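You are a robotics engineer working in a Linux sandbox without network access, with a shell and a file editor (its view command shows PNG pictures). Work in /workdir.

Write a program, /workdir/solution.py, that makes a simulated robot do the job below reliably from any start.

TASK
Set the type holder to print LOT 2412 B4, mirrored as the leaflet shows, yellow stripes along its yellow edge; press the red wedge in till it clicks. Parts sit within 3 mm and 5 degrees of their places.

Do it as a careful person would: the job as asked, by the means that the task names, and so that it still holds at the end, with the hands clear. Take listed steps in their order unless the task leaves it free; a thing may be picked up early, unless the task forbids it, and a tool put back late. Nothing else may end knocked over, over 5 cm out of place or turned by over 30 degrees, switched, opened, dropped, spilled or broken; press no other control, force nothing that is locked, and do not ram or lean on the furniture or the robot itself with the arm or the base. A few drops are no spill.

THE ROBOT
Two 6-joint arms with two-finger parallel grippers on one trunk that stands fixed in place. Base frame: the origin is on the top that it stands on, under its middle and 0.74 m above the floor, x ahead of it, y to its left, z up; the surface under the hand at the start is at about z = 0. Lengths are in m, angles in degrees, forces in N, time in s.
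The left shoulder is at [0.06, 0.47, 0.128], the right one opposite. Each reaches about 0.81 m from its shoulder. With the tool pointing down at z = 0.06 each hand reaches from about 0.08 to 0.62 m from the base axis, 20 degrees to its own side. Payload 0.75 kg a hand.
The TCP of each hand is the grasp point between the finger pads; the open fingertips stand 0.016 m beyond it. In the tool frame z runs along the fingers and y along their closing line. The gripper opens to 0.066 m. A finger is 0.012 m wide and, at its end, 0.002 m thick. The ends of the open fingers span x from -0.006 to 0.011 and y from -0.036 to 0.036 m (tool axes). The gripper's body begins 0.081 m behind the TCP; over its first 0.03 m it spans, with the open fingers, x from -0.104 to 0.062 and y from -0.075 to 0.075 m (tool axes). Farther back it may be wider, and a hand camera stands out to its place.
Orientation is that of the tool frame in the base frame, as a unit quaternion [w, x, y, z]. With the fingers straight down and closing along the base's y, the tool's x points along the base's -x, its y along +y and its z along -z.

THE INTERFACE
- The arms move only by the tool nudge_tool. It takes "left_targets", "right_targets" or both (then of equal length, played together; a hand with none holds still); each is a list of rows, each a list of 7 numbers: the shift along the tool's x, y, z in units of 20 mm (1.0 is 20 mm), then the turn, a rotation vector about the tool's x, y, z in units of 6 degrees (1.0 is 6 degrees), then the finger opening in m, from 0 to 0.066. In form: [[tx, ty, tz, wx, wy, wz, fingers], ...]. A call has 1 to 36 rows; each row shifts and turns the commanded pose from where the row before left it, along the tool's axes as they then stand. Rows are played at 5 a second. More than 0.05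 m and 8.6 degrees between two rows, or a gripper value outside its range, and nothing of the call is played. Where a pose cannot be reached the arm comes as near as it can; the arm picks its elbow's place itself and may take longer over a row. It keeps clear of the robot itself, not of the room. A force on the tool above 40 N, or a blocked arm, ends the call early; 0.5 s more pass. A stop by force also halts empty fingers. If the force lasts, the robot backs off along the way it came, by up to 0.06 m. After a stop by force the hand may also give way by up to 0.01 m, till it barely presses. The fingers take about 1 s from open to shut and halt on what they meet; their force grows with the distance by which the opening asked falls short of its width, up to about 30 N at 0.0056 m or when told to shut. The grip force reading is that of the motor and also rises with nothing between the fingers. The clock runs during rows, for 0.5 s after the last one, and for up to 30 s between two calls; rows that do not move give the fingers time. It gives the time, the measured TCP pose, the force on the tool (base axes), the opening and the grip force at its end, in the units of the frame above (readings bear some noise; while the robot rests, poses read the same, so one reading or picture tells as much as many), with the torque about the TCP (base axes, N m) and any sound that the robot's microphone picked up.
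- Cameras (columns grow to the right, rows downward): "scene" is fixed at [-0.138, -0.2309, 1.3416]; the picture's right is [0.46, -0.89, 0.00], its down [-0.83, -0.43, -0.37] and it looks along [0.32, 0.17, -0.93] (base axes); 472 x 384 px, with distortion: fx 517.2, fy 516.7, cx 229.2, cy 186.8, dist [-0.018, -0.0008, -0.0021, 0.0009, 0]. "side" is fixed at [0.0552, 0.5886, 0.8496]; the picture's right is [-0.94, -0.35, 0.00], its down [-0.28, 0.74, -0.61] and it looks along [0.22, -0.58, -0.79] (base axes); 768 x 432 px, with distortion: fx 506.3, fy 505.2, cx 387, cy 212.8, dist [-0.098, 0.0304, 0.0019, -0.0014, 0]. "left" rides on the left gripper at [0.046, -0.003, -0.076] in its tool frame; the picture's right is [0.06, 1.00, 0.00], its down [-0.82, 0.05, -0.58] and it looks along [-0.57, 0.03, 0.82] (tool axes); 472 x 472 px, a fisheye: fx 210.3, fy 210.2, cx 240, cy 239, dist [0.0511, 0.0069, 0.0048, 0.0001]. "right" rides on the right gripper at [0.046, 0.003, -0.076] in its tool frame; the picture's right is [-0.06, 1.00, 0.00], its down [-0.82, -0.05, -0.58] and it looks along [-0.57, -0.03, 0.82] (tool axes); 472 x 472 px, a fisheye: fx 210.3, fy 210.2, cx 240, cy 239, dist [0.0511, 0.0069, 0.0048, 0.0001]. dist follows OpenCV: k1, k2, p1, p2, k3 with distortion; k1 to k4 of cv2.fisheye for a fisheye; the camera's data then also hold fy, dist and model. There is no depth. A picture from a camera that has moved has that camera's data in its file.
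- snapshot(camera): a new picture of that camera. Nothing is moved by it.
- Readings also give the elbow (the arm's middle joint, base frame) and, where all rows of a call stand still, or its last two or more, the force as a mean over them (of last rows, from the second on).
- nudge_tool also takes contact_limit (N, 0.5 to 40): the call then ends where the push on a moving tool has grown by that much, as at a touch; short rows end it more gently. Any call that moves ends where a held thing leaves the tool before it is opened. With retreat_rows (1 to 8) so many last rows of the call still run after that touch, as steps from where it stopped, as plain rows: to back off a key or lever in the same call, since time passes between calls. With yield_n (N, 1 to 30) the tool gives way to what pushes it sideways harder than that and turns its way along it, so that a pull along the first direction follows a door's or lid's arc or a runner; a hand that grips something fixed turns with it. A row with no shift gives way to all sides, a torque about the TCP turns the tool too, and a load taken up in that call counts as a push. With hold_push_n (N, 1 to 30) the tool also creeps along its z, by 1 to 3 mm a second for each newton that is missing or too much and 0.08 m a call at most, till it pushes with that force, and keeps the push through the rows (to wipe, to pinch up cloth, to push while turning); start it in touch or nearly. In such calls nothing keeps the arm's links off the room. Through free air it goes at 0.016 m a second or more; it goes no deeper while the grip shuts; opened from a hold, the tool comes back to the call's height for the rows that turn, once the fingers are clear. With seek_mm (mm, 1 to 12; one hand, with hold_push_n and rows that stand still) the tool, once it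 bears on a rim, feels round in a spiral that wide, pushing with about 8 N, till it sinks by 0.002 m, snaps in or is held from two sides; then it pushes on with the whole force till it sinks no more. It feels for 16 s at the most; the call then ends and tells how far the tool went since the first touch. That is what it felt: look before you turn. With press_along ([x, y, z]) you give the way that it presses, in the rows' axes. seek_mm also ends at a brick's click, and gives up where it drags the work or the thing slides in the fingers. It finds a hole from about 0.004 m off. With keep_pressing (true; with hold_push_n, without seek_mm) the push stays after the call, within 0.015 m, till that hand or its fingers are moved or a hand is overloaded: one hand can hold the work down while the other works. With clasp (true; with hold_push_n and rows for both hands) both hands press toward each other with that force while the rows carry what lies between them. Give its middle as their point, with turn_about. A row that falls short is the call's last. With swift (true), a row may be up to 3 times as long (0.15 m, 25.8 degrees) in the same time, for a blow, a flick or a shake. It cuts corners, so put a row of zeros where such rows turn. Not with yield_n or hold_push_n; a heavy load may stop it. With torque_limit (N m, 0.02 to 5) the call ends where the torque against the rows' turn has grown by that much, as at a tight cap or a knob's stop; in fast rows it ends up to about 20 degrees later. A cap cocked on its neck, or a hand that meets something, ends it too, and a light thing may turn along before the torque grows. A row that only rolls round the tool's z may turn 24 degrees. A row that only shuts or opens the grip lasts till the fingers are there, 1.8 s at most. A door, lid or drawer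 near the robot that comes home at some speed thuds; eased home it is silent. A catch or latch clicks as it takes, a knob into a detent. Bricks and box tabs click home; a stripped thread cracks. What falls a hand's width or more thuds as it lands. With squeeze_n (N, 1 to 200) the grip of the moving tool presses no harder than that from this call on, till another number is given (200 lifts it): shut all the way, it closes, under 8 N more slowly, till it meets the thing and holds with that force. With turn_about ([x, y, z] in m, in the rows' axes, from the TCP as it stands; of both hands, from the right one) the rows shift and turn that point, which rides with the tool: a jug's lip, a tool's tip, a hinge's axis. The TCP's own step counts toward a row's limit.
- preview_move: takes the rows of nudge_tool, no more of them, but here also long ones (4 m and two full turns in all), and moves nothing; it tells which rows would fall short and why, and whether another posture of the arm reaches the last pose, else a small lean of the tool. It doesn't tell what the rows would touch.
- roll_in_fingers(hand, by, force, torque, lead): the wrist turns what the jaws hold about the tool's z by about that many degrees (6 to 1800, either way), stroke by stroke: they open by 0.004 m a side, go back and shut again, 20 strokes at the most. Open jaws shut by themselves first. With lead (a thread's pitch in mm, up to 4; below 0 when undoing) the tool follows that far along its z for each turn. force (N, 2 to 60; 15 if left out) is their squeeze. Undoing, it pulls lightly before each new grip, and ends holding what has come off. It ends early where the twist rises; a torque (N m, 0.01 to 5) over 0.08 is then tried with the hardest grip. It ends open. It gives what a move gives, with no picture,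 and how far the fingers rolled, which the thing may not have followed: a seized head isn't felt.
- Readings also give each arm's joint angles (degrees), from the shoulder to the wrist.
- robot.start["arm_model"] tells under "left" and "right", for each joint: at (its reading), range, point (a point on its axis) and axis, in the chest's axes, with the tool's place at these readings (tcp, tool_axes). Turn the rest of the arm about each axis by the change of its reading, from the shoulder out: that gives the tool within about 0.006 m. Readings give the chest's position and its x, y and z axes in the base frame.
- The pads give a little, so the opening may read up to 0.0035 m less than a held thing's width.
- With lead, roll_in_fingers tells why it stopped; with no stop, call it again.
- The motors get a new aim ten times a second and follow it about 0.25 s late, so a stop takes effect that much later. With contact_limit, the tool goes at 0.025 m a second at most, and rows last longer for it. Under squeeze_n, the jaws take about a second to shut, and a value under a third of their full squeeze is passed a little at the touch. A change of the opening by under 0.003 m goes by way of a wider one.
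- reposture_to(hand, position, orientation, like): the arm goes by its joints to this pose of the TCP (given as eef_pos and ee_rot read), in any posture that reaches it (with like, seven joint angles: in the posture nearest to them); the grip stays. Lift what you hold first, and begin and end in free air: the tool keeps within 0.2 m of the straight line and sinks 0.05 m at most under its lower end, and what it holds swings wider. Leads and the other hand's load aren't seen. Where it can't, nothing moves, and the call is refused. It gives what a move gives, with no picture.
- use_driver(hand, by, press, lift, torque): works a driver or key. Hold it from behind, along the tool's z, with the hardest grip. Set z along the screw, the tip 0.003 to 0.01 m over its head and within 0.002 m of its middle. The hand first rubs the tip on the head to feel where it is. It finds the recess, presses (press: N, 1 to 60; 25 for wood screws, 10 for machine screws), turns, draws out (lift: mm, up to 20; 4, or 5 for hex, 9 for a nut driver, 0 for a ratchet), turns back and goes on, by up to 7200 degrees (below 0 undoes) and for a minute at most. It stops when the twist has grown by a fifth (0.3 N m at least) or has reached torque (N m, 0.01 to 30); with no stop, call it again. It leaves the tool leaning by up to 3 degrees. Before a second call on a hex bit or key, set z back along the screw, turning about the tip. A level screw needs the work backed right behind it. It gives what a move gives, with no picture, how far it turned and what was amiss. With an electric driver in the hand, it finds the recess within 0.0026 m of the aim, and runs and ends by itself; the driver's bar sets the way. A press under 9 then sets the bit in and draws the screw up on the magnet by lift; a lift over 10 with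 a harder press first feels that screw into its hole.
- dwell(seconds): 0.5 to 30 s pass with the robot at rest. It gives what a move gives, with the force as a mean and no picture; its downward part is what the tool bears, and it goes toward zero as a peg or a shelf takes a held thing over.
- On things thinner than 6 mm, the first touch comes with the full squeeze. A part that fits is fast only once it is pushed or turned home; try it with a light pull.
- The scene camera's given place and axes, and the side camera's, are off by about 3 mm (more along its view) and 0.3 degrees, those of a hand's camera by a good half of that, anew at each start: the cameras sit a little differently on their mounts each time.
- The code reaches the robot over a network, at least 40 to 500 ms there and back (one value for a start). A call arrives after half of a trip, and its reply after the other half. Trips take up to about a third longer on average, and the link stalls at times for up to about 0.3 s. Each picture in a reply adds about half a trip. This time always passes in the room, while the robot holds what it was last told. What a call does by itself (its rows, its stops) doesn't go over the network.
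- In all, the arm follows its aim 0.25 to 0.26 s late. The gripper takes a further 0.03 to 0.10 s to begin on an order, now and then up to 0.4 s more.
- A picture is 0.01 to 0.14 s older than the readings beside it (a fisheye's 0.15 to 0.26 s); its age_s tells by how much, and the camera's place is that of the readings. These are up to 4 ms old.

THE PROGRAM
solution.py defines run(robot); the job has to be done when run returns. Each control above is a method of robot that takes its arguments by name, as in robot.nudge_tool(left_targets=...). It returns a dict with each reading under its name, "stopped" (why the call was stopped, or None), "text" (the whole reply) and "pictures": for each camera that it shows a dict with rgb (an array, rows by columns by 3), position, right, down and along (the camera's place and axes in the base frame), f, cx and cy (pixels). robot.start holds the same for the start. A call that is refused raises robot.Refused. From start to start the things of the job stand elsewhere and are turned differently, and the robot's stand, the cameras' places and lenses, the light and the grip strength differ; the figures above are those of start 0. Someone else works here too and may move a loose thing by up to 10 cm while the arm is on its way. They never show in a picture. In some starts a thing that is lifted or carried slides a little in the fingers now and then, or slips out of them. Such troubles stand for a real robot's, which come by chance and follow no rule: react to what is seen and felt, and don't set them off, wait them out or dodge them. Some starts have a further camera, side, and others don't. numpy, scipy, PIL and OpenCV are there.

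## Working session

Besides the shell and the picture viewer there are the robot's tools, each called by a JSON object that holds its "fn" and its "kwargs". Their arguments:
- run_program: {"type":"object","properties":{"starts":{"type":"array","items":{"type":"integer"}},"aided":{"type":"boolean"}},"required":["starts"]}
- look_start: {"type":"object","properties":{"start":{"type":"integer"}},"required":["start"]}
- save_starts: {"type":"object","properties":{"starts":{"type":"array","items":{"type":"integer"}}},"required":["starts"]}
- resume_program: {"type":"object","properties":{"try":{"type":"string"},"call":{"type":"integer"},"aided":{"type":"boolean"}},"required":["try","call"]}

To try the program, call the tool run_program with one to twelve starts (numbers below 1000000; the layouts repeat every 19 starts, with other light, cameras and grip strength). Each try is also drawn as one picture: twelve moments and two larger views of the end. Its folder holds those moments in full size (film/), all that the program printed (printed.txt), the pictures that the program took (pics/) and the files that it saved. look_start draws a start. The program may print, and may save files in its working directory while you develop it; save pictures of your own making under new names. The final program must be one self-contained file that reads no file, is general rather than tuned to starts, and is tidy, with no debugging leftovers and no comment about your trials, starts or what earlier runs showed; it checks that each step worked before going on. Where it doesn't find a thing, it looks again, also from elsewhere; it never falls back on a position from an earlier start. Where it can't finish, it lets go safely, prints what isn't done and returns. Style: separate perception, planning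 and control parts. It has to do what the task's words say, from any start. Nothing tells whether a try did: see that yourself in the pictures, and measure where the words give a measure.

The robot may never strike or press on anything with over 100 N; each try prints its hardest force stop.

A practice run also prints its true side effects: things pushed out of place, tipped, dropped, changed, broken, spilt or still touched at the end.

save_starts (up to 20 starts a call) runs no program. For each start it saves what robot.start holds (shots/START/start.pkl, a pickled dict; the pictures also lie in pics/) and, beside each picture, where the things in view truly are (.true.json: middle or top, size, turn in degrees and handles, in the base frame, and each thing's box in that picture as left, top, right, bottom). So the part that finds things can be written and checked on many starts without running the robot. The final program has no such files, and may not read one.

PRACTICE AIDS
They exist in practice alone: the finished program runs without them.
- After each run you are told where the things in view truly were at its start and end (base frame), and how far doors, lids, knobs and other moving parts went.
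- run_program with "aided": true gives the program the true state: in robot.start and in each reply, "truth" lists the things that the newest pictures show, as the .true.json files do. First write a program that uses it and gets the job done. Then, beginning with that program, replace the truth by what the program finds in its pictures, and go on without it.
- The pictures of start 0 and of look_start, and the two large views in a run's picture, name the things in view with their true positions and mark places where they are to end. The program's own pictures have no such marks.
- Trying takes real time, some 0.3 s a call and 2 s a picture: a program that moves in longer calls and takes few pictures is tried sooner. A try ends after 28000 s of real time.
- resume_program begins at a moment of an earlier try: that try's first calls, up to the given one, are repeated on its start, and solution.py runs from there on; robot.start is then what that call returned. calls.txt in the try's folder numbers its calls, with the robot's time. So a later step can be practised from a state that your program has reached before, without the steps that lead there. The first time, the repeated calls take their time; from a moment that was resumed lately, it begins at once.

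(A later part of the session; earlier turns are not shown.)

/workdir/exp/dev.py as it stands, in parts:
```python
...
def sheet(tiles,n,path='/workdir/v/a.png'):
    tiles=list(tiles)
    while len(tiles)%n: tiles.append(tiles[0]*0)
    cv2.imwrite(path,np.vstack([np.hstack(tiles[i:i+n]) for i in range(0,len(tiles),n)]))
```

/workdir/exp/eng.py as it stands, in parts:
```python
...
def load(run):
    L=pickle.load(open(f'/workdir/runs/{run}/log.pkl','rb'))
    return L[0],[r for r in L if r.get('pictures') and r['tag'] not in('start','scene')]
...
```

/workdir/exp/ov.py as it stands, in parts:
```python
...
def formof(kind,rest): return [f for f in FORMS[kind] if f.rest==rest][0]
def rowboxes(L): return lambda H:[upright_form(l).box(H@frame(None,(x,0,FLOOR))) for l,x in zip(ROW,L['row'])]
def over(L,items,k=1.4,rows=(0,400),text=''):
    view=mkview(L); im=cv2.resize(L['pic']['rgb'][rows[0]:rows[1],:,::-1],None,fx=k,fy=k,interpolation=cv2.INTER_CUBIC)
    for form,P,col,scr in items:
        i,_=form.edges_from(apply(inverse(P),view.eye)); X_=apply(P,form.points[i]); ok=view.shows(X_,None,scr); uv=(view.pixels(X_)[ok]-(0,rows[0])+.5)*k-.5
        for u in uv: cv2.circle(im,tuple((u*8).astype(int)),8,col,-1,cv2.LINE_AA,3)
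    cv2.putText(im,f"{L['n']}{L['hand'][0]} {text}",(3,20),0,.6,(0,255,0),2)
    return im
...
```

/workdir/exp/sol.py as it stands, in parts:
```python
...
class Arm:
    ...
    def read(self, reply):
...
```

```bash
cd /workdir; sed -n 200,400p src/j_job.py; cat exp/harness.py; cat exp/ed.py
```

```text
        self.approach(model, thing.latest @ grip.tool, 0.024)
        if not as_planned():
            return False
        if thing.misses:
            world.forget(thing)
            return False
        for heights in (14, 6, 0), (6, 0), (6, 0):
            for height in heights:
                self.glide(moved(thing.latest @ grip.tool, Z * height * MM))
            if not as_planned():
                return False
            miss = np.abs(difference(thing.latest @ grip.tool, arm.pose))
            if (miss < np.r_[np.array([1.8, 2.5, 1.8]) * MM, np.array([3, 5, 5]) * DEG]).all():
                break
        else:
            self.planner.failures.append((model, arm.joints))
            raise Setback("the fingers do not get round the piece")
        arm.set_fingers(0)
        seat = inverse(arm.pose) @ thing.latest
        world.forget(thing)
        if abs(arm.width + 1 * MM - grip.width) > 2.5 * MM:
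            arm.set_fingers(grip.opening)
            raise Setback("the grip does not have the piece's width")
        self.load = Load(thing, inverse(model.camera_mount()) @ frame(grip.tool[:3, :3].T, seat[:3, 3] * (1, 0, 1)))
        self.rise()
        return True

    def release(self):
        arm = self.active
        arm.set_fingers(min(arm.width + 10 * MM, 0.066))
        self.load = None
        self.rise()

    def look_at_load(self):
        view = self.look()
        if not self.load.visible:
            raise Setback("the piece does not show in the fingers")
        return view

    def put_down(self, goal):
        """Sets the held piece down on the table."""
        model, thing = self.active.model, self.load.thing
        self.travel(model, model.joints_for(raised(goal @ inverse(self.seat))))
        self.look_at_load()
        room = Box(frame(None, thing.form.box(goal).pose[:3, 3]), np.array([0.019, 0.019, 0.002]))
        obstacles = self.planner.obstacles()
        if gaps([room], obstacles[1:]).min() < 0 or self.planner.stance(model, goal @ inverse(self.seat), self.active.width + 8 * MM, obstacles) == np.inf:
            raise Setback("the place for the piece is not free")
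        for height in 15, 5, -1.2:
            self.glide(moved(goal @ inverse(self.seat), Z * height * MM), 8 * MM if height > 5 else 4 * MM, height > 0)
        self.release()
        self.world.traces[thing.label] = goal[:3, 3]
        self.look()

    def insert(self, turned):
        """Sets the held piece into the channel and pushes it against the row."""
        world, arm = self.world, self.active
        wedge, slot = self.load.thing.form.kind == "wedge", SLOTS[len(world.row)]

        def goal(x, height, across=0.0):
            return self.planner.slot_pose(x, across, height) @ turned @ inverse(self.seat)

        def place():
            return apply(inverse(world.holder.latest), (arm.pose @ self.seat)[:3, 3])

        def look():
            before = world.holder.latest
            view = self.look_at_load()
            if world.holder.view is not view:
                world.holder.misses += 1
            world.read_row(view)
            return world.holder.misses == 0 and np.abs(difference(before, world.holder.latest) / np.repeat([6 * MM, 6 * DEG], 3)).max() < 1

        for attempt in range(5):
            self.find_holder()
            if self.planner.stance(arm.model, goal(world.entry(SIDE_GAP), FLOOR), arm.width + 8 * MM, self.planner.obstacles(holder=False)) == np.inf:
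                break
            self.travel(arm.model, arm.model.joints_for(raised(goal(world.entry(SIDE_GAP), FLOOR))))
            world.loosen_holder()
            if not look():
                continue
            for height in 20, 11, 4:
                self.glide(goal(world.entry(SIDE_GAP), RIM + height * MM))
            if wedge:
                self.glide(goal(slot - 0.5 * MM, RIM + 4 * MM), 1.5 * MM, False)
                world.loosen_holder()
            if not look():
                continue
            x = slot - 0.8 * MM if wedge else world.entry(SIDE_GAP)
            self.glide(goal(x, RIM + 1.5 * MM), 1.5 * MM, not wedge)
            self.glide(goal(x, RIM - 5 * MM), 2 * MM, False)
            if place()[2] > RIM - 2.3 * MM:
                world.loosen_holder()
                start = place()[1] if look() else None
                for across in [] if start is None else -np.sign(place()[1]) * np.array([1.2, 2.4, 3.6, 4.8, 0, -1.6, -3.2, -4.8]) * MM:
                    self.glide(goal(x, RIM - 5 * MM, across), 1 * MM, False)
                    if place()[2] < RIM - 2.3 * MM:
                        break
                else:
                    self.rise()
                    continue
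            self.glide(goal(x, FLOOR + 0.8 * MM, place()[1]), 2.5 * MM, False)
            if wedge:
                self.press_home()
            else:
                self.glide(goal(slot + 0.3 * MM, FLOOR + 0.8 * MM, place()[1]), 1.5 * MM, False)
            world.loosen_holder()
            if look() and place()[2] < FLOOR + 3.5 * MM and abs(place()[1]) < 2 * MM:
                world.add_to_row(place()[0])
                self.release()
                return self.check_newest()
            self.rise()
        raise Setback("the piece does not go into the holder")

    def press_home(self):
        """Presses the held wedge down, harder and harder, till it clicks."""
        arm = self.active
        for force in 8, 12, 16, 20:
            if not arm.clicks:
                arm.bear(0.8 * (arm.force * (0.5, 0.5, 1) - Z * force))
        self.locked = arm.clicks > 0
        for _ in range(2):
            if arm.force[2] > 6:
                arm.bear(0.8 * (arm.force * (0.5, 0.5, 1) - Z * 2))

    def check_newest(self):
        """Makes sure that the piece just set stands in its slot."""
        world, index = self.world, len(self.world.row) - 1
        world.loosen_holder()
        view = self.look()
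        for _ in range(2):
            verdict = world.read_row(view)[index] if view is not None and world.holder.view is view else None
            if verdict:
                return
            self.find_holder()
            view = self.view(apply(world.holder.latest, [world.row[index], 0, 0.03]), np.array([0.035, 0, 0.07]))
        raise Unfinished(f"'{ROW[index]}' does not stand right in the holder")

    def advance(self):
        """Brings the next piece of the row one step nearer to its slot."""
        self.find_holder()
        label = ROW[len(self.world.row)]
        things = self.find_piece(label)
        transfer = cheapest(filter(None, (self.planner.next_transfer(thing) for thing in things)))
        if transfer is None:
            for thing in things:
                self.world.forget(thing)
            raise Setback(f"no way to move '{label}'")
        if self.pick(transfer):
            self.insert(transfer.goal) if transfer.slotted else self.put_down(transfer.goal)

    def free_hand(self):
        """Lifts the hand, and puts down what it still holds."""
        if self.active is None:
            return
        self.rise()
        if self.load:
            arm, thing = self.active, self.load.thing
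            grip = Grip(inverse(self.seat), arm.width, arm.width + 10 * MM, 0)
            transfer = self.planner.set_down(thing, [(0, arm.model, grip)], arm.pose[:3, 3], lambda spot: 0)
            if transfer is None:
                raise Unfinished("there is no place to put the held piece")
            self.put_down(transfer.goal)

    def work(self):
        for _ in range(self.SETBACKS):
            try:
                self.free_hand()
                if not self.surveyed:
                    self.survey()
                for _ in range(80):
                    if len(self.world.row) == len(ROW):
                        return
                    self.advance()
            except Setback as setback:
                print("Trying again:", setback)
        raise Unfinished("too many steps have failed")

    def retire(self):
        """Lets go of whatever is held and takes both hands away."""
        for _ in range(3):
            try:
                self.free_hand()
                for model in sorted(self.arms, key=lambda model: self.arms[model] is not self.active):
                    self.travel(model, self.planner.parking(model))
                return
            except (Setback, Unfinished) as trouble:
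                print("While withdrawing:", trouble)


def run(robot):
    job = Job(robot)
    try:
        job.work()
    except (Unfinished, robot.Refused) as reason:
        print("Stopped:", reason)
    job.retire()
    left = [f"'{label}' is not set" for label in ROW[len(job.world.row):]] + ["the wedge has not clicked"] * (not job.locked)
    print("Not done: " + ", ".join(left) if left else "Done: the row is set and the wedge has clicked.")
import pickle,time,sys,traceback,shutil,os,copy
import numpy as np
import sol as S
from sol import MM,DEG
np.set_printoptions(precision=1,suppress=True,linewidth=220,formatter={'float':'{:.1f}'.format,'int':str})
NAMES={'letter l':'L','letter o':'O','letter t':'T','letter b':'B','figure one':'1','figure two':'2','figure four':'4','figure three':'3','figure five':'5','figure seven':'7','figure eight':'8','brass':'space','lock':'wedge'}
def label(t):
    for k,v in NAMES.items():
        if t['name'].startswith(k+' '): return v
def tpose(t):
    T=S.flat_frame(*t['centre'][:2],t['foot_top_z'][0],t['yaw']*DEG)
    return T@S.frame(None,(0,-0.037,0)) if 'holder' in t['name'] else T
def readlog(path):
    out=[]
    with open(path,'rb') as f:
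        while True:
            try: out.append(pickle.load(f))
            except Exception: return out
class Stop(BaseException): pass
class Logger:
    def __init__(s,robot,start=None,n=0,write=True):
        s.robot=robot; s.start=start or robot.start; s.Refused=robot.Refused; s.n=n; s.t=0; s.truth=[]; s.f=open('log.pkl','wb') if write else None; s.put('start',{},s.start); s.t0=time.time(); s.pics=0
    def put(s,*e):
        if s.f: pickle.dump(e,s.f); s.f.flush()
    def call(s,name,kw):
        r=getattr(s.robot,name)(**kw); s.n+=1; s.put(name,kw,r); s.t=r.get('t',s.t)
        if name=='snapshot': s.truth=r.get('truth',[]); s.pics+=1; s.picture=r['pictures'][kw['camera']]
        else:
            extra=[l for l in r['text'].split('\n') if l and not l.startswith(('t:','left','right','chest'))]
            if extra or r['stopped']: say('TEXT',r['stopped'],extra)
        return r
    def nudge_tool(s,**kw): return s.call('nudge_tool',kw)
    def snapshot(s,**kw): return s.call('snapshot',kw)
    def preview_move(s,**kw): return s.call('preview_move',kw)
    def dwell(s,**kw): return s.call('dwell',kw)
class Replay:
    class Refused(Exception): pass
    def __init__(s,log): s.log=log; s.start=log[0][2]; s.i=0
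    def __getattr__(s,name):
        def f(**kw):
            s.i+=1
            if s.i>=len(s.log): raise Stop('log ends')
            if s.log[s.i][0]!=name or list(kw)!=list(s.log[s.i][1]): raise Stop(f'diverged at {s.i}')
            return s.log[s.i][2]
        return f
R=None; JOB=None; HOOK=None; OPT={}
OUT=sys.stdout
def say(*a): print(f'[{R.n} {R.t:.0f}s]',*a,flush=True,file=OUT)
def echo(*a):
    say('PRINT',*a)
    if OUT is not sys.stdout: print(f'[{R.n}]',*a)
    if a[0]=='Trying again:':
        OPT['maxset']=OPT.get('maxset',99)-1
        if OPT['maxset']<=0: raise Stop('maxset')
S.print=echo
def name(t): return f"{t.label}{'' if t.form.rest=='upright' else ':'+t.form.rest}"
def where(T): return np.r_[T[:3,3]/MM,S.heading(T[:3,0])/DEG]
FORMS=[f for k in S.FORMS.values() for f in k]+[S.HOLDER]
class P(pickle.Pickler):
    def persistent_id(s,o):
        if isinstance(o,S.Form): return FORMS.index(o)
        if isinstance(o,Logger): return 'robot'
        if isinstance(o,np.ndarray) and o.size>100000 and o.ndim==3: return 'big'
class U(pickle.Unpickler):
    def persistent_load(s,i): return R if i=='robot' else None if i=='big' else FORMS[i]
def wrap(cls,method,before=None,after=None):
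    if not hasattr(cls,method): return
    old=getattr(cls,method)
    def new(self,*a,**k):
        if before: before(self,*a,**k)
        r=old(self,*a,**k)
        if after: after(self,r,*a,**k)
        return r
    setattr(cls,method,new)
def listing(w): return ' '.join(f'{name(t)}({t.latest[0,3]/MM:.0f},{t.latest[1,3]/MM:.0f},{t.latest[2,3]/MM:.0f})' for t in w.pieces)
def looked(job,view,*a,**k):
    w=job.world; arm=job.active; seen=[t for t in w.pieces if t.view is view]; H=w.holder
    msg=f"look#{R.pics} {sys._getframe(2).f_code.co_name[:6]} {arm.hand[0]} {(arm.pose[:3,3]/MM).round().astype(int)} d={view.doubt[0]/MM:.1f}/{view.doubt[1]/DEG:.2f} "+','.join(name(t) for t in seen)
    if H is not None and H.view is view: msg+=f' H{where(H.latest)}'
    elif H is not None and H.misses: msg+=' H-missed'
    if job.load:
        P_=arm.pose@job.seat; msg+=f' load{"" if job.load.visible else " UNSEEN"} seat{job.seat[:3,3]/MM} p{np.arctan2(job.seat[0,2],-job.seat[2,2])/DEG:.0f}'
        if H is not None and H.view is view: msg+=f' inH{where(S.inverse(H.latest)@P_)}'
        th=[t for t in R.truth if 'holder' in t['name']]; tp=[t for t in R.truth if label(t)==job.load.thing.label and np.linalg.norm(np.array(t['centre'])-P_[:3,3])<.05]
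        if th and tp and H is not None and H.view is view:
            t=min(tp,key=lambda t:np.linalg.norm(np.array(t['centre'])-P_[:3,3]-.011*S.Z)); f=job.load.thing.form
            e=(S.apply(S.inverse(H.latest)@P_,f.middle+(.8*MM if f.kind=='type' else .2*MM)*S.Z)-S.apply(S.inverse(tpose(th[0])),t['centre']))/MM; tilt=np.arccos(P_[2,2])/DEG
            msg+=f" err{e} tilt {tilt:.0f}/{t['tilt']}"+(' SLIDE' if np.abs(e).max()>3.2 or abs(tilt-t['tilt'])>5 else '')
    say(msg)
    if HOOK: HOOK(job,view)
    if R.pics>=OPT.get('maxpics',999): raise Stop('maxpics')
def advancing(job):
    if R.f:
        S.Job=OLD
        with open(f'ck{R.n}.pkl','wb') as f: P(f).dump(job)
    say('== advance',len(job.world.row),np.array(job.world.row)/MM-S.SLOTS[:len(job.world.row)]/MM,f'real {time.time()-R.t0:.0f}s cpu {time.process_time():.0f}s')
    if len(job.world.row)>=OPT.get('upto',99): raise Stop('upto')
def picking(job,t):
    z=t.grip.tool[:3,2]; say(f"pick {name(t.thing)} {where(t.thing.latest)} {job.arms[t.model].hand} lean {np.arccos(-z[2])/DEG:.0f} open {t.grip.opening/MM:.0f} cost {t.cost:.1f}",'-> slot' if t.slotted else f'-> {where(t.goal)} tilt {np.arccos(t.goal[2,2])/DEG:.0f}')
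def glided(job,r,pose,*a,**k):
    if OPT.get('glides',True):
        arm=job.active; say('   glide',sys._getframe(2).f_code.co_name,f'z={pose[2,3]/MM:.1f} err(tool)',S.difference(pose,arm.pose)/np.repeat([MM,DEG],3),'F',arm.force,f'w {arm.width/MM:.1f}')
wrap(S.Job,'look',None,looked); wrap(S.Job,'advance',advancing); wrap(S.Job,'pick',picking); wrap(S.Job,'glide',None,glided)
wrap(S.Job,'survey',None,lambda job,r:say('surveyed',listing(job.world),'missing',job.world.missing(),'trays',[np.r_[where(t.pose)[[0,1,3]],2*t.half[:2]/MM] for t in job.world.trays],'leaflet',where(job.world.leaflet),job.world.leaflet_score,[m.errors/np.r_[[DEG]*6,[MM]*3,[DEG]*3,[MM]*3,[DEG]*3] for m in job.arms]))
wrap(S.World,'forget',lambda w,t:say('forget',name(t),where(t.latest)))
wrap(S.World,'read_row',None,lambda w,r,v:say('   row',''.join('?' if x is None else '+' if x else 'X' for x in r),(np.array(w.row)-S.SLOTS[:len(w.row)])/MM) if r else None)
wrap(S.Arm,'set_fingers',None,lambda a,r,*k:say(f'   fingers {k[0]/MM:.0f} -> {a.width/MM:.1f}'))
wrap(S.Arm,'bear',None,lambda a,r,*k:say('   bear',k[0],'F',a.force,a.pose[:3,3]/MM))
OLD=S.Job
def run(robot,resume=None,write=True,patch=None,**opt):
    global R,JOB,OUT
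    if write: OUT=open('trace.txt','w')
    OPT.update(opt)
    if write: shutil.copy(S.__file__,'sol.py')
    if patch: exec(open(patch).read(),globals())
    if resume:
        R=Logger(robot,n=resume[1],write=write); JOB=U(open(f'/workdir/runs/{resume[0]}/ck{resume[1]}.pkl','rb')).load(); JOB.surveyed=True; JOB.world.calibration.covariance is None and JOB.world.calibration.solve(1); S.Job=lambda r:JOB
    else:
        R=Logger(robot,write=write)
        def make(r):
            global JOB
            JOB=OLD(r); return JOB
        S.Job=make
    try: S.run(R)
    except Stop as e: echo('STOP',e)
    except Exception: traceback.print_exc(file=sys.stdout)
    echo(f'end real {time.time()-R.t0:.0f}s cpu {time.process_time():.0f}s pics {R.pics}')
def sub(path, old, new, count=1):
    path='/workdir/src/'+path; s=open(path).read()
    assert s.count(old)>=1, (path, old[:60], 'missing')
    assert s.count(old)==count, (path, old[:60], s.count(old))
    open(path,'w').write(s.replace(old,new))
def between(path, first, last, new):
    """replace from `first` up to (not including) `last`"""
    path='/workdir/src/'+path; s=open(path).read()
    assert s.count(first)==1,(path,first,s.count(first))
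    i=s.index(first); j=len(s) if last is None else s.index(last,i+len(first))
    open(path,'w').write(s[:i]+new+s[j:])
```

```bash
cd /workdir; ls runs | tail -30; ls runs/014_start33; grep -n "advance 11" -A200 runs/014_start33/trace.txt | cut -c1-260 | head -90
```

```text
002_start5
003_start0
004_start0
005_start0
006_start0
007_start0
008_start0
009_start10
009_start13
009_start3
009_start5
010_start0
010_start3
011_start0
011_start1
011_start3
011_start5
013_start13
014_start20
014_start21
014_start26
014_start27
014_start32
014_start33
014_start36
014_start37
015_start37
calls.txt
ck100.pkl
ck120.pkl
ck143.pkl
ck168.pkl
ck191.pkl
ck215.pkl
ck238.pkl
ck274.pkl
ck300.pkl
ck324.pkl
ck361.pkl
ck385.pkl
ck56.pkl
ck79.pkl
film
film.png
log.pkl
pics
printed.txt
sol.py
solution.py
trace.txt
405:[385 823s] == advance 11 [0.0 0.0 0.0 0.0 0.0 0.0 0.0 0.0 0.0 0.0 -0.1] real 1209s cpu 134s
406-[385 823s] pick wedge [431.4 -37.8 -0.8 2.5] right lean 24 open 42 cost 2.0 -> slot
407-[387 830s]    glide approach z=54.9 err(tool) [-2.4 1.1 -5.0 -0.6 0.0 0.1] F [0.8 1.5 1.4] w 41.8
408-[388 830s] look#112 as_pla r [430 -37 61] d=0.4/0.15 wedge
409-[389 834s]    glide pick z=44.8 err(tool) [0.8 -0.5 2.1 0.4 0.0 -0.1] F [-0.6 -0.9 0.2] w 41.8
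410-[390 835s]    glide pick z=36.8 err(tool) [-0.2 1.1 -1.2 -0.3 -0.3 -0.2] F [0.7 0.5 1.6] w 41.8
411-[391 837s]    glide pick z=30.8 err(tool) [1.3 -0.3 0.3 0.1 0.4 -0.1] F [-1.9 -2.5 0.5] w 41.8
412-[392 837s] look#113 as_pla r [428 -38 30] d=0.4/0.15 wedge
413-[393 839s]    fingers 0 -> 27.0
414-[393 839s] forget wedge [431.4 -37.7 -0.8 2.4]
415-[394 841s]    glide rise z=85.0 err(tool) [-1.9 0.5 -1.9 -0.1 -0.1 0.1] F [1.4 3.2 -0.5] w 27.0
416-[396 845s] look#114 look_a r [300 87 85] d=0.4/0.14  H[296.9 6.7 0.0 -90.8] load seat[9.7 0.2 29.2] p-24 inH[-83.5 2.0 54.7 179.8] err[0.3 0.9 0.1] tilt 1/1
417-[396 845s]    row ??????+++++ [0.0 0.0 0.0 0.0 0.0 0.0 0.0 0.5 0.0 0.0 -0.1]
418-[397 848s]    glide insert z=72.7 err(tool) [0.0 0.5 0.1 -0.1 -0.1 -0.1] F [0.5 -0.1 1.2] w 27.0
419-[398 849s]    glide insert z=63.7 err(tool) [0.3 0.7 0.8 -0.3 -0.1 -0.2] F [0.2 0.4 1.3] w 27.0
420-[399 851s]    glide insert z=56.7 err(tool) [-0.2 -0.1 0.9 -0.2 -0.0 0.6] F [0.3 0.9 1.1] w 27.0
421-[400 853s]    glide insert z=56.7 err(tool) [-0.0 -0.2 1.5 0.2 -0.0 0.2] F [3.0 7.0 -0.4] w 27.0
422-[401 853s] look#115 look_a r [298 86 55] d=0.4/0.14  H[296.9 6.8 0.0 -90.8] load seat[9.7 0.2 29.3] p-24 inH[-82.0 0.3 24.5 179.9] err[-0.0 1.3 -0.1] tilt 0/1
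423-[401 853s]    row ??????+++++ [0.0 0.0 0.0 0.0 0.0 0.0 0.0 0.5 0.0 0.0 -0.1]
424-[402 855s]    glide insert z=54.2 err(tool) [-0.5 -0.4 -1.3 0.0 -0.0 0.1] F [1.3 3.8 0.3] w 27.0
425-[403 857s]    glide insert z=47.7 err(tool) [-1.1 -0.8 -1.9 0.1 -0.5 0.5] F [-1.1 0.1 2.0] w 27.0
426-[404 859s]    glide insert z=45.5 err(tool) [-0.3 0.5 -1.5 -0.0 -0.1 0.0] F [-2.6 -2.9 0.6] w 27.0
427-[405 860s] TEXT None ['heard: snap']
428-[405 860s]    bear [-1.0 -1.2 -5.9] F [0.4 2.8 3.4] [298.0 85.9 45.0]
429-[406 860s] look#116 look_a r [298 86 45] d=0.4/0.14 8 load seat[9.8 0.2 29.4] p-24
430-[406 860s]    row ??????+++++ [0.0 0.0 0.0 0.0 0.0 0.0 0.0 0.5 0.0 0.0 -0.1]
431-[407 864s] TEXT None ['heard: pop']
432-[407 864s]    glide rise z=85.0 err(tool) [0.8 -0.4 1.6 0.0 0.4 0.3] F [0.3 2.3 -1.5] w 26.8
433-[409 868s] look#117 view r [336 -15 191] d=0.4/0.16 3 H[295.7 3.8 0.0 -90.3] load seat[9.7 0.2 29.4] p-24 inH[13.3 31.9 161.7 61.1] err[-0.1 1.3 -1.0] tilt 24/23
434-[411 874s] look#118 look_a r [297 85 84] d=0.4/0.14  H[295.6 4.1 -0.0 -90.4] load seat[9.5 0.4 29.4] p-24 inH[-83.8 1.0 53.5 179.3] err[0.2 1.0 -0.1] tilt 0/1
435-[411 874s]    row ??????+++++ [0.0 0.0 0.0 0.0 0.0 0.0 0.0 0.0 0.0 0.0 -0.1]
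436-[412 877s]    glide insert z=72.7 err(tool) [-0.7 0.9 -1.3 -0.5 0.1 -0.2] F [0.4 0.1 0.5] w 26.8
437-[413 879s]    glide insert z=63.7 err(tool) [-0.5 -0.6 -0.6 0.1 -0.1 -0.3] F [0.2 0.4 2.2] w 26.8
438-[414 880s]    glide insert z=56.7 err(tool) [0.4 -0.7 0.4 0.2 -0.3 0.1] F [-0.3 -0.5 1.3] w 26.8
439-[415 882s]    glide insert z=56.7 err(tool) [0.5 0.9 1.7 0.0 0.2 0.2] F [3.1 4.4 -0.3] w 26.8
440-[416 882s] look#119 look_a r [295 83 55] d=0.4/0.14 8 H[295.6 3.9 -0.0 -90.4] load seat[9.5 0.3 29.5] p-24 inH[-81.8 -0.7 24.0 179.9] err[0.1 1.3 0.3] tilt 0/1
441-[416 882s]    row ??????+++++ [0.0 0.0 0.0 0.0 0.0 0.0 0.0 0.0 0.0 0.0 -0.1]
442-[417 885s]    glide insert z=54.3 err(tool) [0.4 0.4 0.4 0.1 0.3 -0.1] F [3.0 5.5 -1.0] w 26.8
443-[418 887s]    glide insert z=47.8 err(tool) [0.2 0.0 0.1 0.2 0.2 -0.1] F [0.9 0.9 1.7] w 26.8
444-[419 888s]    glide insert z=45.6 err(tool) [-0.3 0.0 -0.5 0.2 0.2 -0.1] F [0.3 0.6 1.8] w 26.8
445-[420 888s] look#120 look_a r [296 82 46] d=0.4/0.14 8 load seat[9.6 0.3 29.6] p-24
446-[420 888s]    row ??????+++++ [0.0 0.0 0.0 0.0 0.0 0.0 0.0 0.0 0.0 0.0 -0.1]
447-[421 891s]    glide rise z=85.0 err(tool) [2.2 -0.2 1.1 -0.1 0.4 -0.1] F [-0.2 -0.4 -2.6] w 26.8
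448-[423 894s] look#121 view r [250 4 190] d=0.4/0.15 8,3 H[294.9 1.8 -0.0 -90.1] load seat[9.5 0.3 29.6] p-24 inH[-1.5 -35.7 160.3 -89.8] err[0.7 1.2 -0.3] tilt 24/24
449-[425 900s] look#122 look_a r [294 84 84] d=0.4/0.14  H[294.7 2.2 -0.0 -90.1] load seat[9.4 0.5 29.6] p-24 inH[-85.1 -0.7 53.5 -179.6] err[0.5 -0.1 -0.1] tilt 1/0
450-[425 900s]    row ??????+++++ [0.0 0.0 0.0 0.0 0.0 0.0 0.0 0.0 0.0 0.0 -0.6]
451-[426 902s]    glide insert z=72.9 err(tool) [-0.7 -1.5 -1.5 0.2 0.1 0.3] F [0.7 0.1 1.2] w 26.8
452-[427 904s]    glide insert z=63.9 err(tool) [2.0 1.6 2.5 -0.1 -0.1 0.1] F [0.6 2.2 0.4] w 26.8
453-[428 906s]    glide insert z=56.9 err(tool) [-1.4 -0.8 -1.9 -0.0 -0.2 -0.0] F [-3.8 -5.2 -0.6] w 26.8
454-[429 908s]    glide insert z=56.9 err(tool) [0.1 -0.9 0.1 0.0 0.2 -0.2] F [3.2 5.6 -0.6] w 26.8
455-[430 908s] look#123 look_a r [296 80 57] d=0.4/0.14 8 H[294.7 2.3 -0.0 -90.1] load seat[9.5 0.4 29.7] p-24 inH[-81.2 0.9 25.9 -179.5] err[0.4 0.5 0.3] tilt 0/1
456-[430 908s]    row ??????+++++ [0.0 0.0 0.0 0.0 0.0 0.0 0.0 0.0 0.0 0.0 -0.6]
457-[431 910s]    glide insert z=54.5 err(tool) [-1.0 -0.9 -2.8 0.1 0.0 0.1] F [3.0 4.8 0.2] w 26.8
458-[432 912s]    glide insert z=48.0 err(tool) [-1.4 -0.6 -1.6 0.3 -0.1 0.0] F [-0.1 0.0 2.4] w 26.8
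459-[433 914s]    glide insert z=45.8 err(tool) [-2.0 0.1 -3.3 0.2 -0.1 -0.3] F [-1.2 -2.8 4.0] w 26.8
460-[434 914s] look#124 look_a r [295 81 50] d=0.4/0.14 8 H[294.9 2.3 -0.0 -90.1] load seat[9.5 0.4 29.8] p-24 inH[-82.4 0.6 18.5 -179.6] err[0.2 0.1 -0.1] tilt 0/1
461-[434 914s]    row ??????+++++ [0.0 0.0 0.0 0.0 0.0 0.0 0.0 0.5 0.0 0.0 -0.1]
462-[435 917s]    glide rise z=85.0 err(tool) [0.5 -1.0 0.4 -0.0 0.3 -0.1] F [-0.5 -0.2 -2.7] w 26.8
463-[437 918s] look#125 look_a r [295 84 84] d=0.4/0.14  H[294.6 2.3 -0.0 -90.1] load seat[9.3 0.5 29.8] p-24 inH[-85.0 0.2 53.2 179.8] err[0.6 -0.3 -0.4] tilt 0/1
464-[437 918s]    row ??????+++++ [0.0 0.0 0.0 0.0 0.0 0.0 0.0 0.0 0.0 0.0 -0.1]
465-[438 921s]    glide insert z=73.0 err(tool) [-2.2 -0.6 -2.1 0.1 -0.4 0.1] F [0.9 0.7 1.4] w 26.8
466-[439 923s]    glide insert z=64.0 err(tool) [1.9 0.8 2.4 -0.2 0.4 -0.3] F [-1.3 -1.2 0.9] w 26.8
467-[440 924s]    glide insert z=57.0 err(tool) [-1.9 0.3 -1.8 -0.1 -0.1 -0.1] F [0.0 -0.1 1.0] w 26.8
468-[441 926s]    glide insert z=57.0 err(tool) [0.5 -0.4 0.8 0.1 -0.3 0.1] F [2.8 5.9 -1.6] w 26.8
469-[442 926s] look#126 look_a r [295 80 56] d=0.4/0.14 8 H[294.8 2.3 -0.0 -90.1] load seat[9.3 0.4 29.9] p-24 inH[-81.6 0.3 25.1 -179.9] err[0.1 -0.2 -0.5] tilt 0/1
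470-[442 926s]    row ??????+++++ [0.0 0.0 0.0 0.0 0.0 0.0 0.0 0.0 0.0 0.0 -0.1]
471-[443 929s]    glide insert z=54.6 err(tool) [0.5 -1.3 -0.3 0.4 -0.0 0.2] F [-0.5 -2.7 0.4] w 26.8
472-[444 931s]    glide insert z=48.1 err(tool) [-0.3 -0.1 -0.3 0.1 -0.1 0.3] F [1.0 0.8 1.0] w 26.8
473-[445 932s]    glide insert z=45.9 err(tool) [-0.2 0.3 -0.6 0.1 -0.1 0.2] F [0.2 0.4 1.6] w 26.8
474-[446 932s] look#127 look_a r [295 81 46] d=0.4/0.14 8 H[294.6 2.1 -0.0 -90.1] load seat[9.5 0.4 29.9] p-24 inH[-81.8 0.2 15.1 179.8] err[-0.1 -0.2 -0.5] tilt 0/1
475-[446 932s]    row ??????+++++ [0.0 0.0 0.0 0.0 0.0 0.0 0.0 0.5 0.0 0.0 0.4]
476-[447 935s]    fingers 37 -> 36.8
477-[448 937s]    glide rise z=85.0 err(tool) [1.7 -0.9 1.4 0.4 -0.1 0.2] F [0.1 -1.2 -2.4] w 36.8
478-[449 937s] look#128 check_ r [295 80 83] d=0.4/0.14 8,7 H[295.0 2.2 -0.0 -90.0]
479-[449 937s]    row ??????++++++ [0.0 0.0 0.0 0.0 0.0 0.0 0.0 0.0 0.0 0.0 0.0 -0.8]
480-[451 945s] PRINT Done: the row is set and the wedge has clicked.
481-[451 945s] PRINT end real 1395s cpu 148s pics 128
```

```bash
cd /workdir; cat exp/rp.py exp/ov.py exp/sm.py exp/ck.py; ls exp/*.pkl; for r in 20 21 26 27 32 33 36 37; do echo $r $(grep -c "look#" runs/014_start$r/trace.txt) missed $(grep -c H-missed runs/014_start$r/trace.txt) loadlooks_without_H $(grep "look_a" runs/014_start$r/trace.txt | grep -vc " H\["); done
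```

```text
"""replay RUN with the run's own sol.py; dumps every look as (picture, pose, mount, width, load, holder, row, truth) -> exp/looks_RUN.pkl"""
import sys,os,pickle,copy
run=sys.argv[1]; sys.path.insert(0,'/workdir/exp'); sys.path.insert(0,f'/workdir/runs/{run}')
import harness as Hn
S=Hn.S; out=[]; before={}
def pre(job): before['seen']=job.load and job.load.seen.copy()
Hn.wrap(S.Job,'look',pre)
def hook(job,view):
    w=job.world; arm=job.active
    out.append(dict(n=Hn.R.pics,pic=Hn.R.picture,pose=view.pose,doubt=view.doubt,mount=arm.model.camera_mount(),width=arm.width,hand=arm.hand,truth=Hn.R.truth,
        load=job.load and (job.load.thing.label,job.load.thing.form.kind,job.load.thing.form.rest,before['seen'],job.load.seen.copy(),job.load.visible),
        holder=w.holder and w.holder.latest,hseen=w.holder is not None and w.holder.view is view,row=list(w.row),leaflet=w.leaflet,
        pieces=[(t.label,t.form.kind,t.form.rest,t.latest,t.view is view) for t in w.pieces]))
Hn.HOOK=hook; Hn.OUT=open('/dev/null','w')
Hn.run(Hn.Replay(Hn.readlog(f'/workdir/runs/{run}/log.pkl')),write=False)
pickle.dump(out,open(f'/workdir/exp/looks_{run}.pkl','wb')); print(len(out),'looks')
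# overlay of the believed holder and pieces: ov.py RUN looks...
exec(open('/workdir/exp/dev.py').read())
def mkview(L):
    view=View(L['pic'],L['pose'],L['doubt'],L['mount'],L['width']); view.screens=leaflet_boxes(L['leaflet'])+POLE
    if L['load']: view.load=formof(L['load'][1],L['load'][2]).box(L['load'][4])
    return view
def formof(kind,rest): return [f for f in FORMS[kind] if f.rest==rest][0]
def rowboxes(L): return lambda H:[upright_form(l).box(H@frame(None,(x,0,FLOOR))) for l,x in zip(ROW,L['row'])]
def over(L,items,k=1.4,rows=(0,400),text=''):
    view=mkview(L); im=cv2.resize(L['pic']['rgb'][rows[0]:rows[1],:,::-1],None,fx=k,fy=k,interpolation=cv2.INTER_CUBIC)
    for form,P,col,scr in items:
        i,_=form.edges_from(apply(inverse(P),view.eye)); X_=apply(P,form.points[i]); ok=view.shows(X_,None,scr); uv=(view.pixels(X_)[ok]-(0,rows[0])+.5)*k-.5
        for u in uv: cv2.circle(im,tuple((u*8).astype(int)),8,col,-1,cv2.LINE_AA,3)
    cv2.putText(im,f"{L['n']}{L['hand'][0]} {text}",(3,20),0,.6,(0,255,0),2)
    return im
if __name__=='__main__':
    LL=pickle.load(open(f'/workdir/exp/looks_{sys.argv[1]}.pkl','rb')); T=[]
    for i in map(int,sys.argv[2:]):
        L=LL[i-1]; T.append(over(L,[(HOLDER,L['holder'],(255,0,255),rowboxes(L)(L['holder']))]+[(formof(k,r),P,(0,255,0) if s else (0,0,255),()) for l,k,r,P,s in L['pieces']]))
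    sheet(T,2)
# one-paragraph summary of traces
import sys,re,glob
for pat in sys.argv[1:]:
  for run in sorted(glob.glob(f'/workdir/runs/{pat}*')):
    out=[]; looks=0; errs=[]; fmax=0
    for l in open(run+'/trace.txt'):
        m=re.match(r'\[(\d+) (\d+)s\] (.*)',l.rstrip())
        if not m: continue
        n,t,b=m.groups()
        if b.startswith('look#'):
            looks+=1; k=b.split()[0][5:]
            if 'SLIDE' in b: out.append(f'SLIDE#{k}'+re.search(r'err(\[.*?\]) tilt (\S+)',b).expand(r'\1\2'))
            if 'H-missed' in b: out.append(f'Hmiss#{k}')
            if 'UNSEEN' in b: out.append(f'unseen#{k}')
            e=re.search(r' err\[(.*?)\]',b)
            if e: errs.append([float(x) for x in e.group(1).split()])
        elif b.startswith('surveyed'): out.append(f'survey {looks}'+re.search(r'missing (\[.*?\])',b).group(1)); looks=0
        elif b.startswith('pick'):
            w=b.split(); out.append(f"({looks}) {n}:{w[1]}{'L' if 'left' in b else 'R'}{re.search(r'lean (\d+)',b).group(1)}"+('' if 'slot' in b else '>put')); looks=0
        elif b.startswith('PRINT'): out.append(f'<{n} {b[6:]}>')
        elif b.startswith('TEXT'): out.append(f'<{n} {b[:70]}>') if 'snap' not in b else out.append('snap')
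        elif b.lstrip().startswith('row') and 'X' in b.split()[1]: out.append('row:'+b.split()[1])
        f=re.search(r' F \[(.*?)\]',b)
        if f: fmax=max(fmax,sum(float(x)**2 for x in f.group(1).split())**.5)
    import numpy as np
    print(run.split('/')[-1],' '.join(out),f'Fmax {fmax:.0f}',*([np.percentile(errs,[5,50,95],0).T.round(1).tolist()] if errs else []),'\n')
# continue offline from a checkpoint with the current build: ck.py RUN N  (import for job)
import sys; sys.path.insert(0,'/workdir/exp')
import harness as Hn,pickle
S=Hn.S
def resume(run,n,**opt):
    log=Hn.readlog(f'/workdir/runs/{run}/log.pkl'); r=Hn.Replay(log); r.i=n
    Hn.run(r,resume=(run,n),write=False,**opt); return Hn.JOB
if __name__=='__main__': resume(sys.argv[1],int(sys.argv[2]))
exp/ba_005_start0.pkl
exp/d005.pkl
exp/err0.pkl
exp/glyph_means.pkl
exp/leaflets.pkl
exp/looks_010_start0.pkl
exp/looks_010_start3.pkl
exp/looks_011_start0.pkl
exp/looks_011_start1.pkl
exp/looks_011_start3.pkl
exp/looks_011_start5.pkl
exp/set_009_start10.pkl
exp/set_009_start13.pkl
exp/set_009_start3.pkl
exp/set_009_start5.pkl
20 133 missed 16 loadlooks_without_H 7
21 117 missed 7 loadlooks_without_H 0
26 124 missed 0 loadlooks_without_H 2
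27 106 missed 3 loadlooks_without_H 1
32 119 missed 0 loadlooks_without_H 0
33 128 missed 4 loadlooks_without_H 2
36 110 missed 4 loadlooks_without_H 1
37 95 missed 2 loadlooks_without_H 0
```

```bash
cd /workdir; (for r in 20 21 26 27; do python3 exp/rp.py 014_start$r; done > /tmp/a.txt 2>&1 &) ; for r in 32 33 36 37; do python3 exp/rp.py 014_start$r; done 2>&1 | tail; sleep 20; cat /tmp/a.txt
```

```text
Still running in the background as job /tmp/bash_jobs.1000/407436e7e366 (pid 6425).
```

```bash
cd /workdir; cat /tmp/a.txt; ls -la exp/looks_014*; ps aux | grep rp.py | head; free -m; env | grep -i -E "thread|blas"
```

```text
[491] Done: the row is set and the wedge has clicked.
[491] end real 248s cpu 242s pics 133
133 looks
[315] Trying again: the fingers do not get round the piece
[413] Done: the row is set and the wedge has clicked.
[413] end real 203s cpu 200s pics 117
117 looks
[432] Done: the row is set and the wedge has clicked.
[432] end real 225s cpu 224s pics 124
124 looks
[383] Done: the row is set and the wedge has clicked.
[383] end real 209s cpu 205s pics 106
106 looks
-rw-r--r-- 1 agent agent 89590285 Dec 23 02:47 exp/looks_014_start20.pkl
-rw-r--r-- 1 agent agent 78820230 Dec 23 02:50 exp/looks_014_start21.pkl
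-rw-r--r-- 1 agent agent 83547305 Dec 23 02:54 exp/looks_014_start26.pkl
-rw-r--r-- 1 agent agent 71429145 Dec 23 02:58 exp/looks_014_start27.pkl
-rw-r--r-- 1 agent agent 80257663 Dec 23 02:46 exp/looks_014_start32.pkl
-rw-r--r-- 1 agent agent 86244572 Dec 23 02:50 exp/looks_014_start33.pkl
-rw-r--r-- 1 agent agent 74109404 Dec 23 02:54 exp/looks_014_start36.pkl
-rw-r--r-- 1 agent agent 64032671 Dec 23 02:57 exp/looks_014_start37.pkl
agent     6680  0.0  0.0   4320  2612 ?        S    03:00   0:00 grep rp.py
               total        used        free      shared  buff/cache   available
Mem:            3984         324        3326          13         573        3660
Swap:              0           0           0
```

```bash
cd /workdir; cat exp/dev.py | head -60; grep -h "H-missed" runs/014_start*/trace.txt | cut -c1-120 | head -60; echo; for r in 20 26 27 33 36; do echo $r; grep "look_a" runs/014_start$r/trace.txt | grep -v " H\[" | cut -c1-120; done
```

```text
import pickle,json,glob,time,os,sys
for f in sorted(glob.glob('/workdir/src/[a-j]_*.py')): exec(compile(open(f).read(),f,'exec'))
np.set_printoptions(precision=2,suppress=True,linewidth=200)
NAMES={'letter l':'L','letter o':'O','letter t':'T','letter b':'B','figure one':'1','figure two':'2','figure four':'4','figure three':'3','figure five':'5','figure seven':'7','figure eight':'8','brass':'space','lock':'wedge'}
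def label(t):
    for k,v in NAMES.items():
        if t['name'].startswith(k+' '): return v
def tpose(t):
    T=flat_frame(*t['centre'][:2],t['foot_top_z'][0],t['yaw']*DEG)
    return T@frame(None,(0,-0.037,0)) if 'holder' in t['name'] else T
def quatpose(r,h):
    w,x,y,z=r[h+'_ee_rot']; return frame(Rotation.from_quat([x,y,z,w]).as_matrix(),r[h+'_eef_pos'])
def data005():
    if not os.path.exists('/workdir/exp/d005.pkl'):
        import subprocess; subprocess.run(['python3','-c','''
import sys; sys.path.insert(0,'/workdir/exp')
from errmodel import *
st,V,obj,D=prep('005_start0'); pickle.dump((st,[dict(pic=p.p,T=p.T,M=p.M,w=p.w,truth=p.r['truth'],hand=p.h,q=p.q,good=p.n>=3 and p.rms<.5) for p in V]),open('/workdir/exp/d005.pkl','wb'))'''],cwd='/workdir')
    return pickle.load(open('/workdir/exp/d005.pkl','rb'))
def alltruth(i):
    out=[]
    for f in glob.glob(f'/workdir/shots/{i}/pics/*.true.json'):
        for t in json.load(open(f))['things']:
            if not any(t['name']==o['name'] and t['centre']==o['centre'] for o in out): out.append(t)
    return out
def draw(view,pic,sightings,k=2,crop=(0,330)):
    im=cv2.resize(pic['rgb'][crop[0]:crop[1],:,::-1],None,fx=k,fy=k,interpolation=cv2.INTER_CUBIC)
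    for s in sightings:
        i,_=s.form.edges_from(apply(inverse(s.pose),view.eye)); P=apply(s.pose,s.form.points[i]); ok=view.shows(P); uv=(view.pixels(P)[ok]-(0,crop[0])+.5)*k-.5
        for u in uv: cv2.circle(im,tuple((u*8).astype(int)),6,(255,0,255),-1,cv2.LINE_AA,3)
        if len(uv): cv2.putText(im,f"{GLYPHS[s.reading.argmax()] if s.reading is not None else s.form.kind[:2]}{'' if s.form.rest=='upright' else s.form.rest} {s.merit:.2f}",tuple((uv.max(0)).astype(int)),0,.45,(255,0,0),1)
    return im
def sheet(tiles,n,path='/workdir/v/a.png'):
    tiles=list(tiles)
    while len(tiles)%n: tiles.append(tiles[0]*0)
    cv2.imwrite(path,np.vstack([np.hstack(tiles[i:i+n]) for i in range(0,len(tiles),n)]))
[214 436s] look#63 as_pla l [241 79 52] d=0.5/0.15 B,None:side,4 H-missed
[218 443s] look#64 as_pla l [239 80 26] d=0.5/0.15 B,None:side,4 H-missed
[239 482s] look#70 as_pla l [58 239 50] d=0.7/0.17 B,1 H-missed
[243 488s] look#71 as_pla l [55 238 26] d=0.7/0.16 1 H-missed
[363 706s] look#102 look_a l [224 78 88] d=0.5/0.15 8,3 H-missed load seat[3.1 -1.0 17.8] p-0
[369 717s] look#103 put_do l [223 78 87] d=0.5/0.15 8,3 H-missed
[376 737s] look#106 view r [238 24 75] d=0.5/0.21 None:side H-missed
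[380 749s] look#107 as_pla r [223 68 44] d=0.6/0.19 None:side H-missed
[384 754s] look#108 as_pla r [221 69 18] d=0.6/0.19 None:side H-missed
[388 767s] look#109 look_a r [206 -18 86] d=0.6/0.22  H-missed load seat[-1.4 0.4 19.1] p34
[394 777s] look#110 put_do r [209 -20 85] d=0.6/0.22 None:down H-missed
[400 802s] look#112 view r [198 -42 81] d=0.7/0.19 None:down H-missed
[404 815s] look#113 as_pla l [212 -19 43] d=0.5/0.15 None:down H-missed
[408 821s] look#114 as_pla l [212 -20 20] d=0.5/0.15 None:down H-missed
[412 831s] look#115 look_a l [221 85 95] d=0.5/0.15  H-missed load seat[-1.8 -0.2 21.0] p34
[418 841s] look#116 put_do l [217 90 87] d=0.5/0.15 3,None:side H-missed
[55 160s] look#25 as_pla r [259 -170 25] d=0.6/0.18 1,L,4 H-missed
[98 245s] look#36 as_pla r [339 -28 52] d=0.5/0.20 7,T,O H-missed
[102 253s] look#37 as_pla r [339 -29 25] d=0.5/0.19 T,O H-missed
[165 373s] look#53 as_pla r [341 -22 52] d=0.5/0.16 1,space H-missed
[169 380s] look#54 as_pla r [342 -22 29] d=0.5/0.16 1,space H-missed
[172 385s] look#55 as_pla r [339 -27 20] d=0.5/0.16 1,space H-missed
[175 391s] look#56 as_pla r [340 -25 25] d=0.5/0.16 1,space H-missed
[25 71s] look#12 search l [510 53 155] d=1.0/0.24 T,4 H-missed
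[27 77s] look#13 search l [275 311 137] d=1.2/0.27 7,8,O H-missed
[29 81s] look#14 search l [466 164 113] d=1.0/0.26 T,1 H-missed
[82 223s] look#34 view l [363 143 71] d=0.6/0.20 8,wedge,None:side H-missed
[86 238s] look#35 as_pla l [417 158 43] d=0.7/0.21 8,None:side H-missed
[90 245s] look#36 as_pla l [415 157 18] d=0.7/0.20 None:side H-missed
[282 624s] look#84 as_pla r [419 -176 27] d=0.5/0.15 2 H-missed
[50 148s] look#23 as_pla r [329 -87 50] d=0.7/0.21 L H-missed
[54 154s] look#24 as_pla r [327 -90 28] d=0.7/0.21 L H-missed
[290 565s] look#84 look_a r [280 -83 88] d=0.5/0.15 4 H-missed load seat[0.6 0.2 23.5] p12
[296 577s] look#85 put_do r [277 -88 85] d=0.5/0.15 4,space H-missed
[50 152s] look#23 search r [413 -257 162] d=1.1/0.30 4 H-missed
[52 159s] look#24 search r [397 -281 160] d=1.4/0.33 5,4 H-missed

20
[53 154s] look#23 look_a r [263 -2 85] d=0.7/0.24 space,3,5,B load seat[4.4 0.2 26.3] p1
[204 414s] look#61 look_a r [241 80 84] d=0.7/0.20 B,None:side load seat[8.5 0.2 27.3] p-11
[273 547s] look#79 look_a r [258 132 80] d=0.6/0.21 7,8,space load seat[-2.6 0.2 25.9] p24
[363 706s] look#102 look_a l [224 78 88] d=0.5/0.15 8,3 H-missed load seat[3.1 -1.0 17.8] p-0
[388 767s] look#109 look_a r [206 -18 86] d=0.6/0.22  H-missed load seat[-1.4 0.4 19.1] p34
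[412 831s] look#115 look_a l [221 85 95] d=0.5/0.15  H-missed load seat[-1.8 -0.2 21.0] p34
[432 879s] look#120 look_a r [206 -19 86] d=0.6/0.22  load seat[-0.7 0.3 18.4] p34
26
[227 433s] look#71 look_a r [224 74 76] d=0.5/0.21 1 load seat[-0.4 0.2 26.4] p12
[304 581s] look#92 look_a r [429 -241 86] d=0.6/0.17 4 load seat[7.1 0.1 19.1] p-34
27
[75 187s] look#28 look_a l [161 -57 76] d=0.7/0.21 space,wedge load seat[4.9 0.1 26.1] p1
33
[406 860s] look#116 look_a r [298 86 45] d=0.4/0.14 8 load seat[9.8 0.2 29.4] p-24
[420 888s] look#120 look_a r [296 82 46] d=0.4/0.14 8 load seat[9.6 0.3 29.6] p-24
36
[290 565s] look#84 look_a r [280 -83 88] d=0.5/0.15 4 H-missed load seat[0.6 0.2 23.5] p12
```

```bash
cd /workdir; cat > exp/ov2.py <<'E'
# overlay from several runs: ov2.py 20:63 33:116 ...
import sys
__name__='x'; exec(open('/workdir/exp/ov.py').read())
T=[]; cache={}
for a in sys.argv[1:]:
    r,i=a.split(':'); r=r if '_' in r else '014_start'+r
    if r not in cache: cache={r:pickle.load(open(f'/workdir/exp/looks_{r}.pkl','rb'))}
    L=cache[r][int(i)-1]
    T.append(over(L,([(HOLDER,L['holder'],(255,0,255),rowboxes(L)(L['holder']))] if L['holder'] is not None else [])+[(formof(k,r_),P,(0,255,0) if s else (0,0,255),()) for l,k,r_,P,s in L['pieces']],k=1.25 if len(sys.argv)>5 else 1.6,text=a))
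sheet(T,3 if len(T)>4 else 2)
E
python3 exp/ov2.py 33:115 33:116 20:63 20:70 20:102 20:103 21:25 21:36 21:53
```

```text
(no output)
```

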